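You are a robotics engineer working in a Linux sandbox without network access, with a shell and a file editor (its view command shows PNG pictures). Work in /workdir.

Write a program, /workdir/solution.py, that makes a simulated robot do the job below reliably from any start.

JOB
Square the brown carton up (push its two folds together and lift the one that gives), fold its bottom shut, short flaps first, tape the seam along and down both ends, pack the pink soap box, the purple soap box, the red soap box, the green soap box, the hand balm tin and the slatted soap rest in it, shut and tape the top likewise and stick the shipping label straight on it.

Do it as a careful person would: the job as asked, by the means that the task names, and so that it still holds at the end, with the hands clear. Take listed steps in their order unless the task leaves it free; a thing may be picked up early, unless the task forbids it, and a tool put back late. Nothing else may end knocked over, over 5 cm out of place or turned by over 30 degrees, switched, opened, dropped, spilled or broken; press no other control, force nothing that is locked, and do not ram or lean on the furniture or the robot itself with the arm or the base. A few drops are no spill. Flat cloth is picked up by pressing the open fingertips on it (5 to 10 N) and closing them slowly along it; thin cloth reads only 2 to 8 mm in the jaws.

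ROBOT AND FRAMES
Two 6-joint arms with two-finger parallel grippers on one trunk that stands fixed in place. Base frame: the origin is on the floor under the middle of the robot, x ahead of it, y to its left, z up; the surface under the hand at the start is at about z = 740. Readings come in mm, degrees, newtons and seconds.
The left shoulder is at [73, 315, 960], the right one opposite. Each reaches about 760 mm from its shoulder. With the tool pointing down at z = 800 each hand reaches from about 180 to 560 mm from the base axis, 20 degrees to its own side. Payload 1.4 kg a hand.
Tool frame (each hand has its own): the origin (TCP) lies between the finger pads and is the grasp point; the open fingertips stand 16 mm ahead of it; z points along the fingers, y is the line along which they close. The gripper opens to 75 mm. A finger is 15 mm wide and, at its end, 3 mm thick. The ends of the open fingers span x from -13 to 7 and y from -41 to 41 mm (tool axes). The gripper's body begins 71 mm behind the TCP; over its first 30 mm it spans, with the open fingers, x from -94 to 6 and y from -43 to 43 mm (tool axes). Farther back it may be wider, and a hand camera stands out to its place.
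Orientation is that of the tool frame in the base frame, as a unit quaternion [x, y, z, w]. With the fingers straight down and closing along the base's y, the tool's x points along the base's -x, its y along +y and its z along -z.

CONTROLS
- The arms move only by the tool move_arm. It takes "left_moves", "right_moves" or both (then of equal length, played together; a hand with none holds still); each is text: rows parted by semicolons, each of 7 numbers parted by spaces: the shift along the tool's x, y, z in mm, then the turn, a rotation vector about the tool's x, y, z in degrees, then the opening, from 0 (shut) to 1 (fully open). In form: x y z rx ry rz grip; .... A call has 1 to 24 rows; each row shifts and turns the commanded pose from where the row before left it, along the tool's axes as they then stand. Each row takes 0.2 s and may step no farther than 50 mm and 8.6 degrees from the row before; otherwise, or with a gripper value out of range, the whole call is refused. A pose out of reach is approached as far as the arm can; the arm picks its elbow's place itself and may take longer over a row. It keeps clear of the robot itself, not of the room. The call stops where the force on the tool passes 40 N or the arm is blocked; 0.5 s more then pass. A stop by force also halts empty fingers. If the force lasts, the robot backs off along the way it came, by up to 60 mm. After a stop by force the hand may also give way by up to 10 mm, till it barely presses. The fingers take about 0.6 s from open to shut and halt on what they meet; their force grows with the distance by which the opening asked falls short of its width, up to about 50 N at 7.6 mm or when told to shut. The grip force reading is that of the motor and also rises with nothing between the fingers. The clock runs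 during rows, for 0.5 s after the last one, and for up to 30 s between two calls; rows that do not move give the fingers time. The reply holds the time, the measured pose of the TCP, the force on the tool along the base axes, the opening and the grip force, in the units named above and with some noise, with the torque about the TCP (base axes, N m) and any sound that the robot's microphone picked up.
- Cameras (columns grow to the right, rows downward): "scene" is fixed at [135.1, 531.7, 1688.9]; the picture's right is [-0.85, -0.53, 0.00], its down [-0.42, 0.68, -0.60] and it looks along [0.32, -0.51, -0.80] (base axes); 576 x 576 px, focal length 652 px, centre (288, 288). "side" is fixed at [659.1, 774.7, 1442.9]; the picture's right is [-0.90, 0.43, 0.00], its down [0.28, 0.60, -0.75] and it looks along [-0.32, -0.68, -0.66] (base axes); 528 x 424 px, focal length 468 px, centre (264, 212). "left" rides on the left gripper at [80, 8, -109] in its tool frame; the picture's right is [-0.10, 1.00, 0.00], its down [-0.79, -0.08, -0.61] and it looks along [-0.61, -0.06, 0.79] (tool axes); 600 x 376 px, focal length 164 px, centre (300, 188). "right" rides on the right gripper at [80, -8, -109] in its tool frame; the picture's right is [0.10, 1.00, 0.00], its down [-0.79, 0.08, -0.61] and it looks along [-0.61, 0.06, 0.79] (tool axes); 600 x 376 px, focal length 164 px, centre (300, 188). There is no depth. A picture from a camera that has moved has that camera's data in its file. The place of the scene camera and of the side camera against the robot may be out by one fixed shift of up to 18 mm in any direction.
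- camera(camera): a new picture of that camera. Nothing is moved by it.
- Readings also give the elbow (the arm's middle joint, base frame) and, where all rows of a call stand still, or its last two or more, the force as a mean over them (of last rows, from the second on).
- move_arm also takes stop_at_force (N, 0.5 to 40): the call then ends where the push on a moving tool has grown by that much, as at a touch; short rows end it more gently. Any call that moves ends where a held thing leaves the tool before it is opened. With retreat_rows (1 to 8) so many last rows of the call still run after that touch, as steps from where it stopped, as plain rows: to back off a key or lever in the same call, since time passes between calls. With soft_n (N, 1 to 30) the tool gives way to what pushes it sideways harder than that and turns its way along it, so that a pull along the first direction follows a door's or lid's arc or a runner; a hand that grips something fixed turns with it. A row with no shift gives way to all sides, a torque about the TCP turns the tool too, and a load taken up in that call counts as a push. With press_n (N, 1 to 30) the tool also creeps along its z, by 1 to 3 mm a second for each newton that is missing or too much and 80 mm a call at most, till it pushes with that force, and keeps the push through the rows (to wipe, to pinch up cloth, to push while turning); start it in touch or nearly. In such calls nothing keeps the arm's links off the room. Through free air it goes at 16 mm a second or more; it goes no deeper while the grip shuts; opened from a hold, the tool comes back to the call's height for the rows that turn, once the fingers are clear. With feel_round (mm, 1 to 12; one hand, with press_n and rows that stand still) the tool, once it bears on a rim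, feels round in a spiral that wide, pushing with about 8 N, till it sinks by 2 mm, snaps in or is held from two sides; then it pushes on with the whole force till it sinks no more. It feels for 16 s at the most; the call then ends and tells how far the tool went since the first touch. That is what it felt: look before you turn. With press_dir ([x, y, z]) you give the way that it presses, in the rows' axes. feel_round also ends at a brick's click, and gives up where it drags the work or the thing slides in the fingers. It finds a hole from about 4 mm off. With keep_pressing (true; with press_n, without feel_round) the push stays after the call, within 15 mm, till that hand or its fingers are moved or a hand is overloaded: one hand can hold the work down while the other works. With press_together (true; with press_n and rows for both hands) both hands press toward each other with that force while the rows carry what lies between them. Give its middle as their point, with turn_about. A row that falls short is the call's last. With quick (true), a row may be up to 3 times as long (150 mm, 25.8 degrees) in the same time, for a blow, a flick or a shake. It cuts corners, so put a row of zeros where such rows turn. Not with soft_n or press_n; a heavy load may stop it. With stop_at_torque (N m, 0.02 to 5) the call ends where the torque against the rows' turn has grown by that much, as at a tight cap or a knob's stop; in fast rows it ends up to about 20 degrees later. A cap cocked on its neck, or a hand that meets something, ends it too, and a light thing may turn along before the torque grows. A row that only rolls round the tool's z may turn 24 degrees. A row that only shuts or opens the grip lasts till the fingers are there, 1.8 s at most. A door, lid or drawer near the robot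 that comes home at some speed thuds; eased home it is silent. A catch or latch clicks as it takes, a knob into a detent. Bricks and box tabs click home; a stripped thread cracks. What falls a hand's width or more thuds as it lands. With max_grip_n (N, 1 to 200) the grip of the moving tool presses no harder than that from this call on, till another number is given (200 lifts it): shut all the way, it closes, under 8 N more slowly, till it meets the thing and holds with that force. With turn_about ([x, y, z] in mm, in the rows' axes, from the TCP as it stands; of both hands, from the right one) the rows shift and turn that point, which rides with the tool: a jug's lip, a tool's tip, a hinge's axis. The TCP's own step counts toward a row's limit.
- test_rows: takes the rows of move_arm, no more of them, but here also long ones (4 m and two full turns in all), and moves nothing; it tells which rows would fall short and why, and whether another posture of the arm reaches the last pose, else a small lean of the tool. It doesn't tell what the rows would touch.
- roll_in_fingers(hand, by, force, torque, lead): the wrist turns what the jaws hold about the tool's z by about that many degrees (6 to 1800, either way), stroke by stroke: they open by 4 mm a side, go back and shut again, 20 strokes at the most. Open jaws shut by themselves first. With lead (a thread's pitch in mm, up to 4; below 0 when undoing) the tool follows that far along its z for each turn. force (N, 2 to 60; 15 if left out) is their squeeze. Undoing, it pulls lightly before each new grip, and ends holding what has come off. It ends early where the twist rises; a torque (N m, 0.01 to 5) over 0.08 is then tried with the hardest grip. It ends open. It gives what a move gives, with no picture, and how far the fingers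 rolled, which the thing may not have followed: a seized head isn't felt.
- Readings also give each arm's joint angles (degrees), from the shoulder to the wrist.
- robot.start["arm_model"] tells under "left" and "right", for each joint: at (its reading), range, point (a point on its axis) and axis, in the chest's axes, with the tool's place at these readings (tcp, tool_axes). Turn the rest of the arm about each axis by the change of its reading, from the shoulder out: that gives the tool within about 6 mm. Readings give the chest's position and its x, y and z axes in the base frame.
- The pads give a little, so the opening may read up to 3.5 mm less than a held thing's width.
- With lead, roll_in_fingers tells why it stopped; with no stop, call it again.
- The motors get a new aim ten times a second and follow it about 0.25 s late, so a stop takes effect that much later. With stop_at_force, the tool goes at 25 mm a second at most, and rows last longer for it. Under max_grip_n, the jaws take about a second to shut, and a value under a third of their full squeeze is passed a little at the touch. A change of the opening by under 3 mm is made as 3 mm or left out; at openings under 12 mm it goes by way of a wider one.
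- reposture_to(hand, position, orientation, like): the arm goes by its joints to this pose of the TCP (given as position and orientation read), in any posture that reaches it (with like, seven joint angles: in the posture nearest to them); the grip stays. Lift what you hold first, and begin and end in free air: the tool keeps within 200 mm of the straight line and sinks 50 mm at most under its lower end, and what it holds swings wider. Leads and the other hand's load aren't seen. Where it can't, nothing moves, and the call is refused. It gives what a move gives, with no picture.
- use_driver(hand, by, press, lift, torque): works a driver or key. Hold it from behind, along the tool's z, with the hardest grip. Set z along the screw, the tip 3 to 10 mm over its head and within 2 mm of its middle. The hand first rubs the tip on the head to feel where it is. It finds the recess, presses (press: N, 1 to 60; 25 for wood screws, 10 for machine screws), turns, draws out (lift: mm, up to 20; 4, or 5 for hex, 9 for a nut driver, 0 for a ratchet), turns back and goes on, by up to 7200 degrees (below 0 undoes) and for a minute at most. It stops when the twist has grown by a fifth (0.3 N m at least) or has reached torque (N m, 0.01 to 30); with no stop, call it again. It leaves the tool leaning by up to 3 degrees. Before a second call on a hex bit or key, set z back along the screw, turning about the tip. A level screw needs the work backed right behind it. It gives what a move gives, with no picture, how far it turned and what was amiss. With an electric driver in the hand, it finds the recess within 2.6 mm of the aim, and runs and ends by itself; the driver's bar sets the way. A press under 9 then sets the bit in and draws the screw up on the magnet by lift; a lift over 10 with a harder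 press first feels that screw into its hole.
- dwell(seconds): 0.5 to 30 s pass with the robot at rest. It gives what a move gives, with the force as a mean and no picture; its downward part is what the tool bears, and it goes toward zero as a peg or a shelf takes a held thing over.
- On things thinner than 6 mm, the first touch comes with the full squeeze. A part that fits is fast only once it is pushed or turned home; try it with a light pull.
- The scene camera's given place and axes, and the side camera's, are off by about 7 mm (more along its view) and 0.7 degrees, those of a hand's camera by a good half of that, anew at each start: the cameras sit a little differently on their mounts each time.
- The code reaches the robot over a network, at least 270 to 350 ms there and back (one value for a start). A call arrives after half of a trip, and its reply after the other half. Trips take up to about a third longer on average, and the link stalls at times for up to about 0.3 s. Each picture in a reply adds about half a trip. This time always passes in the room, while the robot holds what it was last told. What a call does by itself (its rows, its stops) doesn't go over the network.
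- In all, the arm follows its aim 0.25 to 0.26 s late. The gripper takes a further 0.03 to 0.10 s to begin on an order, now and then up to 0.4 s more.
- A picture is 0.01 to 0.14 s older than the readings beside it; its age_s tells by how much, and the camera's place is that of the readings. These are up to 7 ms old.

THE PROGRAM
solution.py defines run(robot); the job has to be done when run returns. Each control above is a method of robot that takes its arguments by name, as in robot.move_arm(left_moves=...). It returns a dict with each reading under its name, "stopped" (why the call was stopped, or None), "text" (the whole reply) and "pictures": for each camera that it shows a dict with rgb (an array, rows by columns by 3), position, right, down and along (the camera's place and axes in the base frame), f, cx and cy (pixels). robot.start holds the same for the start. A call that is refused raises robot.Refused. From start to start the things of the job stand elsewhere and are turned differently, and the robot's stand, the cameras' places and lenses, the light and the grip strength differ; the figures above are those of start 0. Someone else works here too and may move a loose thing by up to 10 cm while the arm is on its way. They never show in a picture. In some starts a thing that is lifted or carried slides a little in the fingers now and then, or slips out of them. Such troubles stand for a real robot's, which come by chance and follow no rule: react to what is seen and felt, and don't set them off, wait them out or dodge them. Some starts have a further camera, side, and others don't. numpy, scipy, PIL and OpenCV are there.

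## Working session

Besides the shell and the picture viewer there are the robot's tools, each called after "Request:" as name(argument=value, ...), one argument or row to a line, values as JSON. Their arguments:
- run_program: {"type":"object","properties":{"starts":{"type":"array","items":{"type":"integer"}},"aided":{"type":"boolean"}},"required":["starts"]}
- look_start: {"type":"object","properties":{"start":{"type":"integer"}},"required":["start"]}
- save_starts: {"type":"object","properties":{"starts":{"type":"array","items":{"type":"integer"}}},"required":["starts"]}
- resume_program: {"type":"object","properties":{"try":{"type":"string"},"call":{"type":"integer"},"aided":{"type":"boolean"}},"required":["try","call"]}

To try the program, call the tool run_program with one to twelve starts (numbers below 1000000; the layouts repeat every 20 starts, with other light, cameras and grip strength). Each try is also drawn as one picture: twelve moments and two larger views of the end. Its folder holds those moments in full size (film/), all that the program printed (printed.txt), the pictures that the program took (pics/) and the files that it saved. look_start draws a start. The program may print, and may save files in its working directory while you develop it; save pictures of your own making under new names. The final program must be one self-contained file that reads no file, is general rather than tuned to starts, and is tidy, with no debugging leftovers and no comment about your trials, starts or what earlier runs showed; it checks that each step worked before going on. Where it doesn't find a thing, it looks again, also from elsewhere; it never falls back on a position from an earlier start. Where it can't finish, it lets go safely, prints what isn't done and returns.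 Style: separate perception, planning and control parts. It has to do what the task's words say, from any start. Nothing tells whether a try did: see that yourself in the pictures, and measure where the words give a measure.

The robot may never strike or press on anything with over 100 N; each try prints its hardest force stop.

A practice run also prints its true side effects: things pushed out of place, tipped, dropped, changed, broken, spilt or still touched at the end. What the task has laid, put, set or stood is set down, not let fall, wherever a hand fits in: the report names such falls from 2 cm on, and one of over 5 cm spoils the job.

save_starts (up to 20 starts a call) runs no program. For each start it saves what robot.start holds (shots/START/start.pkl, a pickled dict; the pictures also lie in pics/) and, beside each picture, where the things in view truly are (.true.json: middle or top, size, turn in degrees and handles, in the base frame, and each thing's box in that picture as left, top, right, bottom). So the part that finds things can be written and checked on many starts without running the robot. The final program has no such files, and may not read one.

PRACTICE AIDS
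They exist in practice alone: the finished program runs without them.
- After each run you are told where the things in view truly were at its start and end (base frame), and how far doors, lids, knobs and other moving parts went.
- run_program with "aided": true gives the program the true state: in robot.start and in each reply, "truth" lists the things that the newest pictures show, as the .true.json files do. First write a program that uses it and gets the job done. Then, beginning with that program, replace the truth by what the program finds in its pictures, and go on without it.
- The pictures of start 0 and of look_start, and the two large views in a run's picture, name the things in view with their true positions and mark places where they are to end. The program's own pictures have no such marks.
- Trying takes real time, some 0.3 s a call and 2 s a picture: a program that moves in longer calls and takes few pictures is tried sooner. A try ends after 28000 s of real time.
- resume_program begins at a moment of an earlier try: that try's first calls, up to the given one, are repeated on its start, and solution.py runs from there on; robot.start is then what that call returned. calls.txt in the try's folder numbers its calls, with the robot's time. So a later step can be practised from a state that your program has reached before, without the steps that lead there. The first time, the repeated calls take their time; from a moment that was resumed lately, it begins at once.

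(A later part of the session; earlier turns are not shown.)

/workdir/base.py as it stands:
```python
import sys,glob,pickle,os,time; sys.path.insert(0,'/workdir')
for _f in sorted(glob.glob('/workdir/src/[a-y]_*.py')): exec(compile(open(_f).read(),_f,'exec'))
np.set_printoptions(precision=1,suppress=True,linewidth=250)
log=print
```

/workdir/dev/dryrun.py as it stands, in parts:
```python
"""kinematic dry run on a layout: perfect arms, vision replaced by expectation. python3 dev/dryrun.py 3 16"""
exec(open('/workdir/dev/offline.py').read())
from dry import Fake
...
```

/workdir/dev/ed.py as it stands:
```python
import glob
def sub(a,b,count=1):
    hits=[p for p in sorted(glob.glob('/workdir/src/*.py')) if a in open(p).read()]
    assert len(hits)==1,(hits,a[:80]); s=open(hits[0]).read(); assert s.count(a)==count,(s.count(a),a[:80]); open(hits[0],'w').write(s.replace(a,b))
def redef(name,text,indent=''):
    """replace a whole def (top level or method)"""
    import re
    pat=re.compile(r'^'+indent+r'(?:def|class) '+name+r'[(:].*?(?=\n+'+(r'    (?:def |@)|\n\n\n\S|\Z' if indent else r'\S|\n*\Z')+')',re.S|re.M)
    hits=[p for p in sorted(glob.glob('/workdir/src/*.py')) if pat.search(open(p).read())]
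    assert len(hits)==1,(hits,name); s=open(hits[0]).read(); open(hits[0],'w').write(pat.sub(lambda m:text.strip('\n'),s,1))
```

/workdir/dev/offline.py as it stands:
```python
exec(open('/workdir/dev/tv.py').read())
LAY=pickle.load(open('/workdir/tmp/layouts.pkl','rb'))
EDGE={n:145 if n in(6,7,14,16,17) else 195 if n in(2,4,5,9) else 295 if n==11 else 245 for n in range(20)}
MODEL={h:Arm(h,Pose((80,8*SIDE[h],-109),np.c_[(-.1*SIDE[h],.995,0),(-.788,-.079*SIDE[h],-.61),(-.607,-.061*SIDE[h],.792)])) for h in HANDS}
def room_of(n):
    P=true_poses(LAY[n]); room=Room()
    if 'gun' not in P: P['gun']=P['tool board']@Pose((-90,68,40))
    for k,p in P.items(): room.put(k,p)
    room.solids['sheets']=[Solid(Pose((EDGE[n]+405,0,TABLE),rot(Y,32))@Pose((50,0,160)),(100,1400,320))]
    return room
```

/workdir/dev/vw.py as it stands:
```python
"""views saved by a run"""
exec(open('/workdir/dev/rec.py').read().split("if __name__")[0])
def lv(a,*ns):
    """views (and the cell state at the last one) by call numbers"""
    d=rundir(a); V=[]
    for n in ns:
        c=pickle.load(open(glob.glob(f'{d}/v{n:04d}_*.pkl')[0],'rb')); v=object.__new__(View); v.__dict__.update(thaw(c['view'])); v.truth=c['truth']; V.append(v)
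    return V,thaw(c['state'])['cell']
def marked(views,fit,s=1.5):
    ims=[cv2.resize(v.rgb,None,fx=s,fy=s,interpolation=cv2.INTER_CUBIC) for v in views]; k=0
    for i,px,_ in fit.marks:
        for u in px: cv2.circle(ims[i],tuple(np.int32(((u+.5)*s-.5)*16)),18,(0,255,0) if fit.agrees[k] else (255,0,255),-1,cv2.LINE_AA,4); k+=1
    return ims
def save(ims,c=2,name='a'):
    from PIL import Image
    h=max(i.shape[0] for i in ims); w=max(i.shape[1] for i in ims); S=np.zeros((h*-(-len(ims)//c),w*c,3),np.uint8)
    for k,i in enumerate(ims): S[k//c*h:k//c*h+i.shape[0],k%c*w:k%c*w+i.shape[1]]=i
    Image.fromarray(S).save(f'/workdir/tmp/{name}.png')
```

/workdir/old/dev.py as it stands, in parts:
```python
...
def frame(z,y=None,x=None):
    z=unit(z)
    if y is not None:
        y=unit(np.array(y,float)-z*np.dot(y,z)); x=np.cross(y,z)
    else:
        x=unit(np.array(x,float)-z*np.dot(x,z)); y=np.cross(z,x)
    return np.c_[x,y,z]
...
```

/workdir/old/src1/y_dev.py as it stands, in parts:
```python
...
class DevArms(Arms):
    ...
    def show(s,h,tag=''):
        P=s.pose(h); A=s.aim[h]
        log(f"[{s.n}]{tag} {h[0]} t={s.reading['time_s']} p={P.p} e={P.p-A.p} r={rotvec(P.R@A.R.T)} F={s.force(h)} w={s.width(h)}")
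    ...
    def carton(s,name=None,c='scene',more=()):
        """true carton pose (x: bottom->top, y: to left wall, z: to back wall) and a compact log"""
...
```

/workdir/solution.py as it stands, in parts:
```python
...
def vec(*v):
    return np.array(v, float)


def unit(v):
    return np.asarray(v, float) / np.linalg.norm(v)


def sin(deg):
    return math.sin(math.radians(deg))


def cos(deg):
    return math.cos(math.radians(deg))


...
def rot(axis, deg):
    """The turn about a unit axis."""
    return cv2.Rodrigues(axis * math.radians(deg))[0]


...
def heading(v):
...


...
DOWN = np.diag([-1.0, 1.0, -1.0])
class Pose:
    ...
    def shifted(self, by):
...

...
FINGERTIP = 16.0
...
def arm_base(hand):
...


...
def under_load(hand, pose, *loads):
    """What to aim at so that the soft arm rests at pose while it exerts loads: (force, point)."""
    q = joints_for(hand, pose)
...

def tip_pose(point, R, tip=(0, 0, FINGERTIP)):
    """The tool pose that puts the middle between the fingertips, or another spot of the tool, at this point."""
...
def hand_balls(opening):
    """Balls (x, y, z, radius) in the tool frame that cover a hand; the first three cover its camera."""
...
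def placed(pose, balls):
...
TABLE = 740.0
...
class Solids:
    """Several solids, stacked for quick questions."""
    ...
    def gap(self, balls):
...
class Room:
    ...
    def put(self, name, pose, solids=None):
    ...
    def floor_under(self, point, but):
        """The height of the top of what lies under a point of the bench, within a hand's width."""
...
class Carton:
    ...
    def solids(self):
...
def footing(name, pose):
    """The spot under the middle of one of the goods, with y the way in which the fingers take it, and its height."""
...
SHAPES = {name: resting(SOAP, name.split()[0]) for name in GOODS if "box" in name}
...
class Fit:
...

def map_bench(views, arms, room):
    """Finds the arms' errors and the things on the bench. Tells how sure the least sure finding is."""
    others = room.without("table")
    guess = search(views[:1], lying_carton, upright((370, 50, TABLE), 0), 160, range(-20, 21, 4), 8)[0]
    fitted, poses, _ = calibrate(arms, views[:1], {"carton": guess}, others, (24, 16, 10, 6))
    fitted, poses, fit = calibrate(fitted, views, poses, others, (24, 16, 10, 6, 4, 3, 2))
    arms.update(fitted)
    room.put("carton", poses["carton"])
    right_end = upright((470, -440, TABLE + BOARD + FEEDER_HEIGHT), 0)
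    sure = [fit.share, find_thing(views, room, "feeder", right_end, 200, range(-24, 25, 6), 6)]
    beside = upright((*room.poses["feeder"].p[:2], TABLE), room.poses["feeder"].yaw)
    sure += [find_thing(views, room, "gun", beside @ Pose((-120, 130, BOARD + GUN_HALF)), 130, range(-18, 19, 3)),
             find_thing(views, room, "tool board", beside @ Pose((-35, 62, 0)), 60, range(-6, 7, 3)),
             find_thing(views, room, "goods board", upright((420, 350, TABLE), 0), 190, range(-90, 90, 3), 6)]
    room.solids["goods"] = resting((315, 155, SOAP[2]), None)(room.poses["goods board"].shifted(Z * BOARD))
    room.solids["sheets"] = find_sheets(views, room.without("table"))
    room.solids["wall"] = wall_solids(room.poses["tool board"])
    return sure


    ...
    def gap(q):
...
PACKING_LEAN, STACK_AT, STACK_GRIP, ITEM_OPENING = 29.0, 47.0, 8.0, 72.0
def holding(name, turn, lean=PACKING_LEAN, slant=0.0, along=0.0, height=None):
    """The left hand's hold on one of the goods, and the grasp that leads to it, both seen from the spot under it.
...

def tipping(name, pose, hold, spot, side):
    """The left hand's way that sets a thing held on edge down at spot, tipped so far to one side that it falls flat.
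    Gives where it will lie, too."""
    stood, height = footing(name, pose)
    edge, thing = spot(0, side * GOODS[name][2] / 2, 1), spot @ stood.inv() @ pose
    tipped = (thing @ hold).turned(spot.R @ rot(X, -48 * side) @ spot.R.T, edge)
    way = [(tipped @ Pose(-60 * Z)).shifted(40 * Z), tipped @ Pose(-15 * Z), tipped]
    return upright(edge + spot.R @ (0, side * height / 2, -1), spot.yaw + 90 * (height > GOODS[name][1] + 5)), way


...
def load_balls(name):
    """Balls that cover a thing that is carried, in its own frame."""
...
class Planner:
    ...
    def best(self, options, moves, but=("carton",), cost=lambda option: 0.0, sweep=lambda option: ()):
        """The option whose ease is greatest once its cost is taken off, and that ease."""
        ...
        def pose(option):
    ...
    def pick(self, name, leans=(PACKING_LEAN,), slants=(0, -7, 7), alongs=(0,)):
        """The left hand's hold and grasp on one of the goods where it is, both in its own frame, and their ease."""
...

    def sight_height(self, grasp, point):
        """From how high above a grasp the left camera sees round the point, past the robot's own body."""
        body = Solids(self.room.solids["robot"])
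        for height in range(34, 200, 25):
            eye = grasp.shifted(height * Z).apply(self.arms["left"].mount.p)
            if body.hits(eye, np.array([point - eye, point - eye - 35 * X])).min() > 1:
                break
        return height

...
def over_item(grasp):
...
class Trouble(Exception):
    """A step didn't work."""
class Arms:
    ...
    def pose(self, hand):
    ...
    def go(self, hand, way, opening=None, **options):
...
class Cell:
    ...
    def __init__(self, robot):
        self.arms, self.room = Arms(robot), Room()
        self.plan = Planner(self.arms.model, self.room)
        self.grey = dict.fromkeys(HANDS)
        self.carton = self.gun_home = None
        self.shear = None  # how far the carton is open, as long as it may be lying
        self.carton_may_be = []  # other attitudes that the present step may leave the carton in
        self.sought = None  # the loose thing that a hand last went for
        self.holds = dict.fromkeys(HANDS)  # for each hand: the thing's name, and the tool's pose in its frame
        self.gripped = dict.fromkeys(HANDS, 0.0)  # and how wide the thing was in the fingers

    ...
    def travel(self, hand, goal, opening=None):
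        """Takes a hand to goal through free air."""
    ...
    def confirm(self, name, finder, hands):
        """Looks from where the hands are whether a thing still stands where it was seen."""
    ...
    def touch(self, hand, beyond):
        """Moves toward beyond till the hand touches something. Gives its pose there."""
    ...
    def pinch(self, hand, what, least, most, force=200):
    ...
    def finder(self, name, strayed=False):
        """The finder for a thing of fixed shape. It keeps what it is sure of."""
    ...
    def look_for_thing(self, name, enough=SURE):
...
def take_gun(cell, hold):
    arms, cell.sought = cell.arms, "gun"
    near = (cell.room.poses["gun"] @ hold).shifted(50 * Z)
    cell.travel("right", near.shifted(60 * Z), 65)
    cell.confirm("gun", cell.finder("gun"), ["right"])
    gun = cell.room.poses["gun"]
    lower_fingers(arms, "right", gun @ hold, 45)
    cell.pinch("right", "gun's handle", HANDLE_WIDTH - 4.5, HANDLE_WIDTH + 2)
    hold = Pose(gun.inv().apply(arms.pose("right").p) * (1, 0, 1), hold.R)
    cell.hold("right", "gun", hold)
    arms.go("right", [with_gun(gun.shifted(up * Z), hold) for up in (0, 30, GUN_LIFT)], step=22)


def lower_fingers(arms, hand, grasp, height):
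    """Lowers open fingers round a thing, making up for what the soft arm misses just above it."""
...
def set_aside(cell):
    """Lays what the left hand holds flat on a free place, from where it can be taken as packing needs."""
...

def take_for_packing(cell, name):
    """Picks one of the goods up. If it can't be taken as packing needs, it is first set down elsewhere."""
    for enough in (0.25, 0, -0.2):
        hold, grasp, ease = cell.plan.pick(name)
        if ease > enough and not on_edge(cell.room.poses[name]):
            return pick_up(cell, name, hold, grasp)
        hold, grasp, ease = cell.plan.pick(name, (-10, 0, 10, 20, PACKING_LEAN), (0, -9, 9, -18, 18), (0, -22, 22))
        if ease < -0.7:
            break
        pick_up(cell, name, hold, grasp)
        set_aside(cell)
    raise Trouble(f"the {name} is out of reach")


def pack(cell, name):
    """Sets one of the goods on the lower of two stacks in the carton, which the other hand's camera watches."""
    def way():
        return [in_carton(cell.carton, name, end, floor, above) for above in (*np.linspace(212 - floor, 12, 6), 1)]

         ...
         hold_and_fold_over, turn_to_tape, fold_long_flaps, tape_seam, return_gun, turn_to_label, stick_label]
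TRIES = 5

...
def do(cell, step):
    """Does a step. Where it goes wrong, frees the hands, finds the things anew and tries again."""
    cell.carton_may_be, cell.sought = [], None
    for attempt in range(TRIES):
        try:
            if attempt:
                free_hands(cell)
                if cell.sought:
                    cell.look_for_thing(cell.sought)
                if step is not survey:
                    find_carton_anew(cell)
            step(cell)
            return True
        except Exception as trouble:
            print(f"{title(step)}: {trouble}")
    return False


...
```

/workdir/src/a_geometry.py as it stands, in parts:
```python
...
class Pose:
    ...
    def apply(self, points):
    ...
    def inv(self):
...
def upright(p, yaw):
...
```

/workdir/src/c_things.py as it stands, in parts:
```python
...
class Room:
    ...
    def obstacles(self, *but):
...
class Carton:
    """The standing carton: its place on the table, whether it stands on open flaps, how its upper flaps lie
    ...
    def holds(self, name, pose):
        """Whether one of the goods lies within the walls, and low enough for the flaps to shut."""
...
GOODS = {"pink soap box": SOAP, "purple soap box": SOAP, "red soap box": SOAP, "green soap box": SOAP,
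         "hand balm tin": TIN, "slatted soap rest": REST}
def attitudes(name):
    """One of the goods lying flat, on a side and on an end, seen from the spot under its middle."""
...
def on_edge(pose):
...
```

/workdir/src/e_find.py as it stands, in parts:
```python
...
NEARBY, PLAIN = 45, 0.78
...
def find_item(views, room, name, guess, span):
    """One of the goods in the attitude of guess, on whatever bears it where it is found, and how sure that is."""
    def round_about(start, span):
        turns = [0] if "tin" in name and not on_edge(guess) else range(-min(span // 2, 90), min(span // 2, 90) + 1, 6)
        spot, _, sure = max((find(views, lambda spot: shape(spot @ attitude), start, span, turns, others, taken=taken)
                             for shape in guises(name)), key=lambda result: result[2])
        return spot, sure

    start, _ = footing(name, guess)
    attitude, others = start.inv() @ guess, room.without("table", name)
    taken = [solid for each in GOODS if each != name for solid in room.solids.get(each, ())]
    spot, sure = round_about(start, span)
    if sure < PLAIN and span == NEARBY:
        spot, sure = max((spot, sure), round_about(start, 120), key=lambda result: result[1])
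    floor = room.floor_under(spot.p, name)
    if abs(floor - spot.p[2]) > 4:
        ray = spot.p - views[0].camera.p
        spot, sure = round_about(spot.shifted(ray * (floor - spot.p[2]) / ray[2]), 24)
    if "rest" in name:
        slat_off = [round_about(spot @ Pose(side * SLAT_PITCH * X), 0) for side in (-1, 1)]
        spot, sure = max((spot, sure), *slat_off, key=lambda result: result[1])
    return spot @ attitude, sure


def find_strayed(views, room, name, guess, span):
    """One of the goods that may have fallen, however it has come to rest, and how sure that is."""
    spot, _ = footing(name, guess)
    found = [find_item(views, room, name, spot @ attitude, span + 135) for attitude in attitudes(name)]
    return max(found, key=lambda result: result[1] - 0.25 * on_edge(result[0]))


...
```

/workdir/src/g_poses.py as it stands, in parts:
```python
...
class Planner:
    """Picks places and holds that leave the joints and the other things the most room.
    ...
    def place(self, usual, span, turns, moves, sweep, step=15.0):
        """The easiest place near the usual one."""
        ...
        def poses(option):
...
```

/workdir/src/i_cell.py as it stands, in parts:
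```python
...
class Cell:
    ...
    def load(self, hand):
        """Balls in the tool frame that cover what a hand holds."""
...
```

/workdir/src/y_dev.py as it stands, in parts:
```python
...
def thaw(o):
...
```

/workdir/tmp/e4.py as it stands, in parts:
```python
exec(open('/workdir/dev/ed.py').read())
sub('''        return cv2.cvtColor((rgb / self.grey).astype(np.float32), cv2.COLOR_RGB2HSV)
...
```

```bash
cd /workdir && python3 - <<'EOF'
exec(open('/workdir/dev/ed.py').read())
sub('''    return spot @ attitude, sure

''','''    return spot @ attitude, sure - 0.2 * on_edge(guess)  # many an edge looks like a thin outline

''')
sub('''    found = [find_item(views, room, name, spot @ attitude, span + 135) for attitude in attitudes(name)]
    return max(found, key=lambda result: result[1] - 0.25 * on_edge(result[0]))''',
'''    found = [find_item(views, room, name, spot @ attitude, span + 135) for attitude in attitudes(name)]
    return max(found, key=lambda result: result[1])''')
EOF
./mk; cat > dev/neigh.py <<'EOF'
"""the other goods as the close views show them"""
exec(open('/workdir/dev/vw.py').read())
import time
for d in sorted(sum([glob.glob(f'/workdir/runs/{a}_start*') for a in sys.argv[1:]],[])):
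    for f in sorted(glob.glob(d+'/v*_l.pkl')):
        c=pickle.load(open(f,'rb'))
        if not c['step'].startswith('pack'): continue
        v=object.__new__(View); v.__dict__.update(thaw(c['view'])); st=thaw(c['state'])['cell']; room=st['room']; name=c['step'][9:]
        if st['holds']['left'] or st['carton'].holds(name,room.poses[name]) or np.linalg.norm((v.tool.p-room.poses[name].p)[:2])>(60 if v.opening>60 else 250): continue
        o=[]; t=time.time()
        for n in GOODS:
            if n!=name and n not in st['carton'].contents:
                p,s=find_item([v],room,n,room.poses[n],NEARBY); m=np.linalg.norm(p.p-room.poses[n].p)
                if s>.5 and m>7: o.append(f"{n.split()[0]} s{s:.2f} moved {m:.0f} {fp(p)} from {fp(room.poses[n])} dist {np.linalg.norm(p.p-room.poses[name].p):.0f}")
        print(d[-12:],f[-11:-6],name.split()[0],f'op{v.opening:.0f} {time.time()-t:.1f}s',*o,flush=True)
EOF
(python3 dev/neigh.py 093 > tmp/n1.txt 2>&1 & python3 dev/neigh.py 095 > tmp/n2.txt 2>&1; wait); wc -l tmp/n1.txt tmp/n2.txt; head -8 tmp/n1.txt; grep -h moved tmp/n1.txt tmp/n2.txt | cut -c1-250
```

```text
  107 tmp/n1.txt
  106 tmp/n2.txt
  213 total
093_start200 v0274 pink op72 0.7s hand s0.80 moved 9 (548,347,4.3) from (557,347,4.3) dist 203 slatted s0.73 moved 22 (559,265,-7.8) from (580,256,4.6) dist 224
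093_start200 v0293 purple op72 0.1s hand s0.80 moved 48 (556,299,4.3) from (557,347,4.3) dist 213 slatted s0.96 moved 18 (562,256,4.4) from (580,256,4.6) dist 211
093_start200 v0311 red op72 0.3s
093_start200 v0329 green op72 0.4s hand s0.67 moved 8 (549,346,4.3) from (557,347,4.3) dist 130 slatted s0.75 moved 11 (569,254,4.7) from (580,256,4.6) dist 105
093_start200 v0346 hand op72 0.1s
093_start200 v0364 slatted op72 0.0s
093_start202 v0277 pink op72 0.7s green s0.60 moved 28 (518,352,117.8) from (493,340,55.9) dist 172 hand s0.80 moved 9 (458,468,59.0) from (466,473,59.0) dist 203 slatted s0.73 moved 9 (543,437,43.5) from (552,439,59.0) dist 236
093_start202 v0298 purple op72 0.5s
093_start200 v0274 pink op72 0.7s hand s0.80 moved 9 (548,347,4.3) from (557,347,4.3) dist 203 slatted s0.73 moved 22 (559,265,-7.8) from (580,256,4.6) dist 224
093_start200 v0293 purple op72 0.1s hand s0.80 moved 48 (556,299,4.3) from (557,347,4.3) dist 213 slatted s0.96 moved 18 (562,256,4.4) from (580,256,4.6) dist 211
093_start200 v0329 green op72 0.4s hand s0.67 moved 8 (549,346,4.3) from (557,347,4.3) dist 130 slatted s0.75 moved 11 (569,254,4.7) from (580,256,4.6) dist 105
093_start202 v0277 pink op72 0.7s green s0.60 moved 28 (518,352,117.8) from (493,340,55.9) dist 172 hand s0.80 moved 9 (458,468,59.0) from (466,473,59.0) dist 203 slatted s0.73 moved 9 (543,437,43.5) from (552,439,59.0) dist 236
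093_start202 v0311 purple op72 0.6s slatted s0.75 moved 8 (544,441,58.7) from (552,439,59.0) dist 250
093_start202 v0328 red op72 0.3s slatted s0.53 moved 12 (548,450,44.1) from (552,439,59.0) dist 146
093_start202 v0363 hand op72 0.0s slatted s0.97 moved 17 (541,426,59.0) from (552,439,59.0) dist 88
093_start204 v0330 green op72 0.1s slatted s0.91 moved 14 (485,344,-71.9) from (476,355,-72.3) dist 112
093_start204 v0348 hand op72 0.1s slatted s0.99 moved 19 (487,340,-72.7) from (476,355,-72.3) dist 95
093_start206 v0297 pink op72 0.7s hand s0.80 moved 8 (457,344,-14.4) from (463,338,-14.4) dist 186 slatted s0.84 moved 25 (435,259,-9.2) from (455,245,-14.5) dist 245
093_start206 v0326 purple op72 0.7s hand s0.73 moved 7 (459,344,-14.4) from (463,338,-14.4) dist 188 slatted s0.69 moved 15 (448,259,-13.6) from (455,245,-14.5) dist 251
093_start207 v0367 red op72 0.5s slatted s0.53 moved 27 (480,304,-34.8) from (490,278,9.2) dist 126
093_start207 v0410 green op72 0.1s slatted s0.81 moved 8 (482,277,9.3) from (490,278,9.2) dist 108
093_start210 v0277 pink op72 0.9s hand s0.93 moved 9 (534,327,3.4) from (543,330,3.4) dist 204 slatted s0.60 moved 10 (554,240,8.4) from (564,239,4.4) dist 236
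093_start210 v0297 pink op72 0.5s hand s0.93 moved 10 (533,330,3.4) from (543,330,3.4) dist 203 slatted s0.81 moved 17 (549,247,-7.8) from (564,239,4.4) dist 228
093_start210 v0316 purple op72 0.3s hand s0.60 moved 45 (546,285,3.4) from (543,330,3.4) dist 218 slatted s0.93 moved 26 (538,235,5.0) from (564,239,4.4) dist 202
093_start210 v0351 green op72 0.4s hand s0.60 moved 182 (653,186,3.4) from (543,330,3.4) dist 209
093_start211 v0301 purple op72 0.3s hand s0.73 moved 44 (597,351,-5.0) from (605,394,-4.9) dist 213 slatted s0.93 moved 13 (600,302,-5.1) from (613,300,-4.9) dist 215
093_start211 v0337 green op72 0.1s hand s0.80 moved 8 (598,397,-4.9) from (605,394,-4.9) dist 133
093_start212 v0356 hand op72 0.0s slatted s0.98 moved 17 (531,480,76.0) from (530,463,76.2) dist 95
093_start212 v0375 hand op72 0.0s slatted s0.99 moved 16 (531,478,75.9) from (530,463,76.2) dist 90
093_start215 v0296 pink op72 0.5s green s0.65 moved 8 (561,370,-84.5) from (569,373,-84.3) dist 193
093_start215 v0352 green op72 0.1s slatted s0.97 moved 18 (553,485,-81.1) from (550,502,-81.5) dist 113
093_start215 v0370 hand op72 0.1s slatted s0.90 moved 17 (548,485,-80.6) from (550,502,-81.5) dist 89
093_start216 v0298 pink op72 0.8s slatted s0.86 moved 16 (463,221,-8.1) from (476,211,-14.3) dist 265
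093_start216 v0328 purple op72 0.7s slatted s0.78 moved 10 (470,219,-7.9) from (476,211,-14.3) dist 270
093_start216 v0389 green op72 0.4s slatted s0.84 moved 19 (461,223,-7.9) from (476,211,-14.3) dist 263
093_start217 v0298 pink op72 0.5s hand s0.65 moved 9 (483,336,2.1) from (477,342,2.1) dist 216
093_start217 v0329 purple op72 0.7s hand s0.65 moved 10 (485,336,2.1) from (477,342,2.1) dist 218
093_start219 v0275 pink op72 0.4s hand s0.53 moved 37 (586,311,7.4) from (581,348,7.4) dist 215 slatted s0.87 moved 11 (597,261,11.6) from (609,259,7.6) dist 234
093_start219 v0293 purple op72 0.4s hand s0.53 moved 44 (590,306,7.4) from (581,348,7.4) dist 222 slatted s0.89 moved 26 (583,255,8.0) from (609,259,7.6) dist 202
093_start219 v0324 red op72 0.3s hand s0.80 moved 8 (574,350,7.4) from (581,348,7.4) dist 129 slatted s0.77 moved 10 (599,260,13.8) from (609,259,7.6) dist 152
093_start219 v0336 red op72 0.2s slatted s0.87 moved 14 (603,272,6.5) from (609,259,7.6) dist 235
095_start301 v0291 pink op72 0.8s hand s0.80 moved 36 (599,283,-0.9) from (601,319,-0.9) dist 213
095_start301 v0310 purple op72 0.3s hand s0.67 moved 43 (602,275,-0.9) from (601,319,-0.9) dist 218 slatted s0.86 moved 16 (601,228,1.4) from (616,226,-0.3) dist 212
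095_start301 v0329 purple op72 0.5s hand s0.73 moved 45 (599,273,-0.9) from (601,319,-0.9) dist 219 slatted s0.75 moved 14 (603,228,0.0) from (616,226,-0.3) dist 218
095_start301 v0359 red op72 0.3s hand s0.81 moved 9 (593,320,-0.9) from (601,319,-0.9) dist 176
095_start303 v0276 pink op72 0.4s hand s0.87 moved 40 (554,315,7.7) from (555,355,7.7) dist 210 slatted s0.87 moved 11 (573,271,-2.8) from (583,265,7.6) dist 235
095_start303 v0295 purple op72 0.2s hand s0.80 moved 44 (559,311,7.7) from (555,355,7.7) dist 216 slatted s0.92 moved 16 (567,264,8.6) from (583,265,7.6) dist 213
095_start303 v0331 green op72 0.1s slatted s0.83 moved 8 (575,264,7.8) from (583,265,7.6) dist 107
095_start308 v0279 pink op72 0.6s slatted s0.73 moved 10 (559,220,7.8) from (568,217,2.4) dist 235
095_start308 v0298 purple op72 0.2s hand s0.73 moved 70 (597,258,2.4) from (549,308,2.4) dist 262 slatted s0.83 moved 15 (553,218,2.5) from (568,217,2.4) dist 213
095_start308 v0334 green op72 0.4s hand s0.53 moved 125 (649,235,2.4) from (549,308,2.4) dist 197
095_start309 v0339 red op72 0.3s hand s0.91 moved 9 (494,353,4.3) from (502,352,4.3) dist 91
095_start309 v0357 green op72 0.2s hand s0.53 moved 8 (496,347,4.3) from (502,352,4.3) dist 128
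095_start309 v0369 green op72 0.1s hand s0.60 moved 69 (555,307,4.2) from (502,352,4.3) dist 206
095_start309 v0397 hand op0 0.1s slatted s1.00 moved 16 (541,262,4.1) from (524,262,5.4) dist 99
095_start309 v0405 hand op72 0.1s slatted s0.95 moved 14 (538,264,4.2) from (524,262,5.4) dist 93
095_start310 v0275 pink op72 0.6s slatted s0.67 moved 19 (543,237,4.7) from (562,237,3.9) dist 226
095_start310 v0294 purple op72 0.1s hand s0.53 moved 64 (587,283,3.4) from (541,327,3.5) dist 260 slatted s1.00 moved 19 (544,237,3.2) from (562,237,3.9) dist 209
095_start310 v0329 green op72 0.3s hand s0.73 moved 9 (533,326,3.5) from (541,327,3.5) dist 129 slatted s0.79 moved 11 (551,235,3.5) from (562,237,3.9) dist 104
095_start311 v0331 purple op72 0.3s hand s0.67 moved 44 (606,349,-4.8) from (607,393,-4.8) dist 220 slatted s0.87 moved 16 (600,301,-3.0) from (616,300,-4.7) dist 213
095_start313 v0278 pink op72 0.6s hand s0.82 moved 33 (561,327,8.6) from (557,359,8.6) dist 213 slatted s0.67 moved 14 (577,279,-14.0) from (587,270,9.0) dist 233
095_start313 v0297 purple op72 0.1s hand s0.80 moved 42 (566,318,8.6) from (557,359,8.6) dist 220 slatted s0.86 moved 19 (568,268,12.4) from (587,270,9.0) dist 209
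095_start313 v0334 green op72 0.1s hand s0.60 moved 49 (587,319,8.6) from (557,359,8.6) dist 132 slatted s0.87 moved 9 (578,270,9.2) from (587,270,9.0) dist 106
095_start314 v0345 green op72 0.3s slatted s1.00 moved 18 (257,167,-88.2) from (259,185,-88.1) dist 133
095_start316 v0387 hand op72 0.0s slatted s0.98 moved 14 (490,206,-14.4) from (476,209,-14.6) dist 96
095_start318 v0278 pink op72 0.7s hand s0.59 moved 34 (605,333,-6.9) from (607,367,-6.9) dist 216
095_start318 v0297 purple op72 0.6s hand s0.60 moved 46 (603,321,-6.9) from (607,367,-6.9) dist 218 slatted s0.68 moved 21 (591,274,-2.6) from (612,274,-6.8) dist 207
095_start318 v0332 green op72 0.1s slatted s0.79 moved 12 (600,274,-5.9) from (612,274,-6.8) dist 103
095_start319 v0288 pink op72 0.6s green s0.53 moved 49 (539,225,65.4) from (492,238,3.9) dist 192 slatted s0.80 moved 7 (623,257,11.3) from (617,253,7.0) dist 259
095_start319 v0307 purple op72 0.5s green s0.80 moved 9 (500,241,1.6) from (492,238,3.9) dist 121
095_start319 v0319 purple op72 0.6s hand s0.53 moved 9 (572,347,7.4) from (581,348,7.4) dist 277 slatted s0.76 moved 24 (640,247,7.5) from (617,253,7.0) dist 388
095_start319 v0354 green op72 0.4s slatted s0.66 moved 14 (630,258,12.6) from (617,253,7.0) dist 139
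095_start319 v0362 green op0 0.1s slatted s0.82 moved 8 (618,261,7.3) from (617,253,7.0) dist 128
095_start319 v0370 green op72 0.5s slatted s0.63 moved 14 (627,262,6.5) from (617,253,7.0) dist 132
095_start319 v0378 green op0 0.4s slatted s0.78 moved 8 (618,261,7.1) from (617,253,7.0) dist 122
095_start319 v0386 green op72 0.4s slatted s0.74 moved 13 (626,262,5.9) from (617,253,7.0) dist 131
095_start319 v0404 hand op72 0.0s slatted s0.94 moved 8 (622,247,6.6) from (617,253,7.0) dist 110
```

```bash
cd /workdir && grep -n "sought" src/*.py && python3 - <<'EOF'
exec(open('/workdir/dev/ed.py').read())
# perception
sub('''def map_bench(views, arms, room):''','''def find_beside(views, room, names):
    """The solids of those of the goods that the views show. Seen at a low angle, their places are rough."""
    found = {name: find_item(views, room, name, room.poses[name], NEARBY) for name in names}
    return [solid for name, (pose, sure) in found.items() if sure > 0.55 for solid in SHAPES[name](pose)]


def map_bench(views, arms, room):''')
# poses
sub('''def tipping(name, pose, hold, spot, side):''','''def finger_room(grasp, solids):
    """How far the open fingers stay from these solids."""
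    return Solids(solids).gap(placed(grasp, hand_balls(round(ITEM_OPENING))[-22:])) if solids else np.inf


def on_item(top, R, height, push=(0, 0, 0)):
    """The left fingertips, turned as R, this high over a point on top of one of the goods."""
    point = top + height * Z
    return under_load("left", tip_pose(point, R, (7, 0, FINGERTIP)), (vec(*push), point))


def tipping(name, pose, hold, spot, side):''')
sub('''    def sight_height(self, grasp, point):''','''    def parting(self, name):
        """How one of the goods is drawn to where the fingers have room round it: the point on its top that they press,
        its shift, and the tool's turn."""
        spot, height = footing(name, self.room.poses[name])
        top, but = spot(0, 0, height), (name, "goods board") if spot.p[2] > TABLE + 4 else (name,)

        def borne(shift):
            return all(self.room.floor_under(spot.p + shift + 15 * way, name) > spot.p[2] - 4 for way in (X, -X, Y, -Y))

        def sweep(option):
            return np.vstack([placed(self.room.poses[name].shifted(part * option[0]), load_balls(name))
                              for part in (0.6, 0.8, 1)])

        shifts = filter(borne, (far * vec(cos(a), sin(a), 0) for far in range(24, 97, 12) for a in range(0, 360, 15)))
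        (shift, _), _ = self.best(itertools.product(shifts, range(0, 360, 45 if "tin" in name else 180)),
                                  lambda o: over_item(spot.shifted(o[0]) @ holding(name, o[1])[0]), but,
                                  lambda o: np.linalg.norm(o[0]) / 200, sweep)
        turns = [rot(Z, heading(top - arm_base("left")) + aside) @ rot(Y, -lean) @ DOWN
                 for lean in (10, 25, 40, -5) for aside in (0, -30, 30, -60, 60)]
        R, _ = self.best(turns, lambda R: [("left", on_item(top + part * shift, R, up), 20)
                                           for part in (0, 1) for up in (12, 60)], but)
        return top, shift, R

    def sight_height(self, grasp, point):''')
# cell
sub('''        self.sought = None  # the loose thing that a hand last went for''','''        self.sought = []  # the loose things to look for if the present step goes wrong''')
sub('''            self.sought = None
            raise Trouble(f"the {name} has been moved")''','''            self.sought = []
            raise Trouble(f"the {name} has been moved")''')
sub('''arms, cell.sought = cell.arms, "gun"''','''arms, cell.sought = cell.arms, ["gun"]''')
sub('''    cell.carton_may_be, cell.sought = [], None''','''    cell.carton_may_be, cell.sought = [], []''')
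sub('''                if cell.sought:
                    cell.look_for_thing(cell.sought)''','''                for name in cell.sought:
                    cell.look_for_thing(name)''')
sub('TRIES = 5','TRIES = 7')
redef('pick_up','''
def hover_over(cell, name, pose, opening):
    """Brings the left hand over a pose at one of the goods, and sees whether that still lies there."""
    cell.sought = [name]
    height = cell.plan.sight_height(pose, cell.room.poses[name].p)
    cell.travel("left", pose.shifted(max(height, 70) * Z), opening)
    cell.arms.go("left", pose.shifted(height * Z), step=20)
    return cell.confirm(name, cell.finder(name), ["left"])


def pick_up(cell, name, hold, grasp):
    """Takes one of the goods by a grasp that leads to hold, both given in its own frame."""
    arms, poses = cell.arms, cell.room.poses
    width = GOODS[name][2 if on_edge(poses[name]) else 1]
    views = hover_over(cell, name, poses[name] @ grasp, ITEM_OPENING)
    neighbours = [each for each in GOODS if each != name and each not in cell.carton.contents]
    cell.sought = [name, *neighbours]
    if finger_room(poses[name] @ grasp, find_beside(views, cell.room, neighbours)) < -7:
        raise Trouble(f"another thing has come close to the {name}")
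    lower_fingers(arms, "left", poses[name] @ grasp, 34)
    cell.sought = [name]
    cell.pinch("left", name, width - 5, width + 7, force=10)
    cell.hold("left", name, hold)
    arms.go("left", (poses[name] @ grasp).shifted(60 * Z), step=20)


def draw_clear(cell, name):
    """Draws one of the goods under the left fingertips away from what lies too close beside it."""
    arms, (top, shift, R) = cell.arms, cell.plan.parting(name)
    log("   parting", name, top, shift)  #DEV
    hover_over(cell, name, on_item(top, R, 0), 20)
    spot, height = footing(name, cell.room.poses[name])
    top = spot(0, 0, height) - 6 * unit(shift)
    arms.go("left", on_item(top, R, 22), step=20)
    top += on_item(top, R, 22).p - arms.pose("left").p
    level = cell.touch("left", on_item(top, R, -6))(7, 0, FINGERTIP)[2] - top[2]
    log("   level", level, arms.pose("left")(7, 0, FINGERTIP) - spot(0, 0, height))  #DEV
    way = ((0, 0, -6 * Z), (1, 0, 3 * unit(shift) - 6 * Z), (1, 0, -6 * Z), (1, 0, 0 * Z))
    arms.go("left", [on_item(top + part * shift, R, level + up, push) for part, up, push in way], step=7)
    log("   dragged", arms.pose("left")(7, 0, FINGERTIP) - spot(0, 0, height))  #DEV
    arms.go("left", on_item(top + shift, R, 60), step=20)
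    cell.room.put(name, cell.room.poses[name].shifted(shift))
    cell.look_for_thing(name)
''')
redef('take_for_packing','''
def take_for_packing(cell, name):
    """Picks one of the goods up. If it can't be taken as packing needs, it is first drawn or set down elsewhere."""
    room = cell.room
    for enough in (0.25, 0.1, 0, -0.2):
        hold, grasp, ease = cell.plan.pick(name)
        log("   pick", name, f"{ease:.2f}")  #DEV
        if ease > enough and not on_edge(room.poses[name]):
            return pick_up(cell, name, hold, grasp)
        hold, grasp, ease = cell.plan.pick(name, (-10, 0, 10, 20, PACKING_LEAN), (0, -9, 9, -18, 18), (0, -22, 22))
        beside = [solid for each in (*GOODS, "carton") if each != name for solid in room.solids[each]]
        if finger_room(room.poses[name] @ grasp, beside) < -1:
            draw_clear(cell, name)
        elif ease > -0.7:
            pick_up(cell, name, hold, grasp)
            set_aside(cell)
    raise Trouble(f"the {name} is out of reach")
''')
EOF
./mk; sed -n '/^def take_for_packing/,/^def packing/p' solution.py | head -30; cat dev/tv.py | head -30
```

```text
src/i_cell.py:22:        self.sought = None  # the loose thing that a hand last went for
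src/i_cell.py:89:            self.sought = None
src/k_steps.py:2:    arms, cell.sought = cell.arms, "gun"
src/k_steps.py:253:    arms, poses, cell.sought = cell.arms, cell.room.poses, name
src/m_run.py:71:    cell.carton_may_be, cell.sought = [], None
src/m_run.py:76:                if cell.sought:
src/m_run.py:77:                    cell.look_for_thing(cell.sought)
def take_for_packing(cell, name):
    """Picks one of the goods up. If it can't be taken as packing needs, it is first drawn or set down elsewhere."""
    room = cell.room
    for enough in (0.25, 0.1, 0, -0.2):
        hold, grasp, ease = cell.plan.pick(name)
        log("   pick", name, f"{ease:.2f}")  #DEV
        if ease > enough and not on_edge(room.poses[name]):
            return pick_up(cell, name, hold, grasp)
        hold, grasp, ease = cell.plan.pick(name, (-10, 0, 10, 20, PACKING_LEAN), (0, -9, 9, -18, 18), (0, -22, 22))
        beside = [solid for each in (*GOODS, "carton") if each != name for solid in room.solids[each]]
        if finger_room(room.poses[name] @ grasp, beside) < -1:
            draw_clear(cell, name)
        elif ease > -0.7:
            pick_up(cell, name, hold, grasp)
            set_aside(cell)
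    raise Trouble(f"the {name} is out of reach")


def pack(cell, name):
    """Sets one of the goods on the lower of two stacks in the carton, which the other hand's camera watches."""
    def way():
        return [in_carton(cell.carton, name, end, floor, above) for above in (*np.linspace(212 - floor, 12, 6), 1)]

    room = cell.room
    if not cell.carton.holds(name, room.poses[name]):
        make_room(cell, packing_moves, move_to_fold)
        watching = cell.plan.look_pose("right", cell.carton.place(0, 0, 80), 400, 35, cell.balls("left"), 80)
        cell.travel("right", watching, 0)
        floor, end = min((cell.plan.stack_height(cell.carton, end, name), end) for end in (-1, 1))
        take_for_packing(cell, name)
exec(open('/workdir/base.py').read())
from tools import grid,crop
def true_poses(T):
    o={}
    for n in GOODS:
        if n in T: t=T[n]; o[n]=upright((*t['centre'][:2],t['foot_top_z'][0]),t['yaw']+(0 if 'rest' in n else 90))
    for n,k in(('goods board','order board'),('tool board','packing tool board')):
        if k in T: o[n]=upright((*T[k]['centre'][:2],740),T[k]['yaw']+90)
    if 'shipping label' in T: t=T['shipping label']; o['feeder']=upright(t['centre'],t['yaw']+90)
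    if 'red tape gun' in T: t=T['red tape gun']; o['gun']=upright(t['handles'][0],t['yaw'])
    if 'brown carton' in T: t=T['brown carton']; o['carton']=upright((*t['centre'][:2],740),t['yaw']+90)
    return o
def load_survey(d):
    S=pickle.load(open(d+'/survey.pkl','rb'))
    class R: start=S['start']
    a=Arms(R); views=[]; T={t['name']:t for t in S['start']['truth']}; grey={}
    for h,r,st in S['views']:
        a.reading=st; v=View(r['pictures'][h],a.model[h],a.width(h),a.balls(other(h)),grey.get(h)); grey[h]=v.grey; views.append(v); T.update({t['name']:t for t in r['truth']})
    return a,views,true_poses(T),S
def draw(v,solids,others=[],col=(0,255,0),im=None,s=1):
    if im is None:
        im=v.rgb.copy(); im[cv2.Canny(v.hidden*255,1,1)>0]=(255,255,0); im=cv2.resize(im,None,fx=s,fy=s,interpolation=cv2.INTER_CUBIC)
    P,N,I=outline(v,solids,others)
    for u in v.project(P): cv2.circle(im,tuple(np.int32(((u+.5)*s-.5)*16)),12,col,-1,cv2.LINE_AA,4)
    return im
def err(a,b,per=360): return np.r_[a.p[:2]-b.p[:2],wrap(a.yaw-b.yaw,per)]
def calibrated(d):
    a,V,T,S=load_survey(d); E,F=pickle.load(open('/workdir/tmp/cal1.pkl','rb'))[d]
    for h in HANDS: a.model[h]=Arm(h,a.model[h].given_mount,E[h])
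    for v in V: v.set_arm(a.model[v.hand])
```

```bash
cd /workdir && python3 - <<'EOF'
exec(open('/workdir/dev/ed.py').read())
sub('for enough in (0.25, 0.1, 0, -0.2):','for enough in (0.25, 0, -0.1, -0.2):')
sub('''        elif ease > -0.7:
            pick_up(cell, name, hold, grasp)
            set_aside(cell)
''','''        elif ease > -0.7:
            pick_up(cell, name, hold, grasp)
            set_aside(cell)
        else:
            break
''')
sub('on_item(top, R, -6))','on_item(top, R, -10))')
sub('way = ((0, 0, -6 * Z), (1, 0, 3 * unit(shift) - 6 * Z), (1, 0, -6 * Z), (1, 0, 0 * Z))','way = ((0, -8 * Z), (1, 3.5 * unit(shift) - 8 * Z), (1, -8 * Z), (1, 0 * Z))')
sub('[on_item(top + part * shift, R, level + up, push) for part, up, push in way]','[on_item(top + part * shift, R, level, push) for part, push in way]')
EOF
./mk; cat base.py; cat > dev/part.py <<'EOF'
"""parting plans for every way a neighbour may have come close"""
exec(open('/workdir/dev/offline.py').read())
import time
rng=np.random.default_rng(int(sys.argv[1])); names=list(GOODS)
for trial in range(int(sys.argv[2])):
    n=rng.integers(20); room=room_of(n); plan=Planner(MODEL,room)
    if any(g not in room.poses for g in names) or 'goods board' not in room.poses: continue
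    c=Carton(upright((375,0,TABLE),-24),False); room.put('carton',c.place,c.solids())
    k=rng.integers(5); name=names[k]
    for g in names[:k]: room.put(g,c.place.shifted(7*Z))
    while 1:
        m=names[k] if rng.random()<.5 else names[rng.integers(k,6)]
        P=room.poses[m].shifted(vec(*rng.uniform(-80,80,2),0))
        oth=[s for g in names[k:] if g!=m for s in room.solids[g]]
        l,w,h=GOODS[m]; pts=np.array([(x*l/2,y*w/2,12,0) for x in np.linspace(-1,1,9) for y in np.linspace(-1,1,7)])
        if 1<Solids(oth).gap(placed(P,pts))<12 and all(np.abs(room.poses['goods board'].inv().apply(P.p)[:2])<(150,70)): break
    room.put(m,P); o=[]; t=time.time()
    for enough in (0.25,0,-.1,-.2):
        hold,grasp,ease=plan.pick(name)
        if ease>enough: o.append(f'pick {ease:.2f}'); break
        hold,grasp,e2=plan.pick(name,(-10,0,10,20,PACKING_LEAN),(0,-9,9,-18,18),(0,-22,22))
        fr=finger_room(room.poses[name]@grasp,[s for g in (*GOODS,'carton') if g!=name for s in room.solids[g]])
        if fr<-1:
            top,shift,R=plan.parting(name); e=plan.ease([('left',on_item(top+p*shift,R,u),20) for p in(0,1) for u in(12,60)],room.obstacles('table',name,'goods board'))
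            o.append(f'[{ease:.2f} room {fr:.0f} drag {(room.poses[name].R.T@shift)[:2].round()} hand {e:.2f}]'); room.put(name,room.poses[name].shifted(shift))
        else: o.append(f'relay {ease:.2f} {e2:.2f} room {fr:.0f}'); break
    if o[0][0]!='p': print(n,name.split()[0],'moved',m.split()[0],*o,f'{time.time()-t:.1f}s',flush=True)
EOF
(python3 dev/part.py 1 60 > tmp/n1.txt 2>&1 & python3 dev/part.py 2 60 > tmp/n2.txt 2>&1; wait); cat tmp/n1.txt tmp/n2.txt
```

```text
import sys,glob,pickle,os,time; sys.path.insert(0,'/workdir')
for _f in sorted(glob.glob('/workdir/src/[a-y]_*.py')): exec(compile(open(_f).read(),_f,'exec'))
np.set_printoptions(precision=1,suppress=True,linewidth=250)
log=print
9 red moved red [-0.54 room -11 drag [ 2. 36.] hand 1.00] pick 1.00 0.1s
10 red moved red relay -0.55 0.32 room 6 0.0s
6 pink moved hand relay -1.76 0.76 room 15 0.0s
7 red moved red relay -0.61 0.19 room 4 0.1s
15 red moved red relay 0.05 1.00 room 22 0.0s
16 pink moved slatted relay -1.40 0.83 room 17 0.0s
10 red moved red relay -0.36 0.74 room 15 0.0s
1 red moved red [-0.29 room -6 drag [ 8. 35.] hand 1.00] pick 1.00 0.1s
19 red moved green relay -0.49 0.24 room 5 0.1s
7 purple moved green relay -2.29 0.95 room 19 0.0s
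0 pink moved pink [-0.69 room -11 drag [ 6. 48.] hand 1.00] pick 1.00 0.1s
17 pink moved pink [-2.66 room -11 drag [48. -4.] hand 1.00] [-0.64 room -1 drag [ 2. 24.] hand 1.00] relay -0.64 0.49 room 10 0.4s
8 pink moved pink [-0.69 room -11 drag [28. 39.] hand 1.00] pick 1.00 0.1s
7 purple moved green relay -2.29 0.69 room 14 0.0s
7 purple moved purple relay -1.03 1.00 room 24 0.0s
16 purple moved purple relay -1.24 1.00 room 21 0.0s
4 pink moved pink [-0.36 room -7 drag [44. 20.] hand 1.00] pick 0.55 0.2s
7 purple moved red relay -2.29 1.00 room 31 0.0s
17 pink moved pink [-2.66 room -11 drag [71. 13.] hand 1.00] relay -0.50 0.17 room 3 0.2s
16 red moved green [-0.69 room -11 drag [-42.  23.] hand 1.00] pick 0.98 0.1s
2 pink moved pink [-0.20 room -4 drag [-17.  32.] hand 1.00] pick 1.00 0.1s
0 pink moved pink [-0.28 room -6 drag [-5. 36.] hand 1.00] pick 1.00 0.1s
18 red moved red relay 0.16 0.16 room 3 0.0s
19 red moved green relay -0.69 0.22 room 4 0.1s
17 purple moved hand relay -2.28 1.00 room 34 0.0s
17 red moved red [-0.16 room -3 drag [-23.  42.] hand 1.00] pick 1.00 0.1s
7 pink moved slatted relay -2.66 0.76 room 15 0.0s
9 red moved red relay -0.31 0.78 room 16 0.0s
14 red moved red [-0.68 room -11 drag [ 1. 36.] hand 1.00] pick 0.95 0.2s
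```

```bash
cd /workdir && ./mk "UPTO=19"
```

```text
(no output)
```

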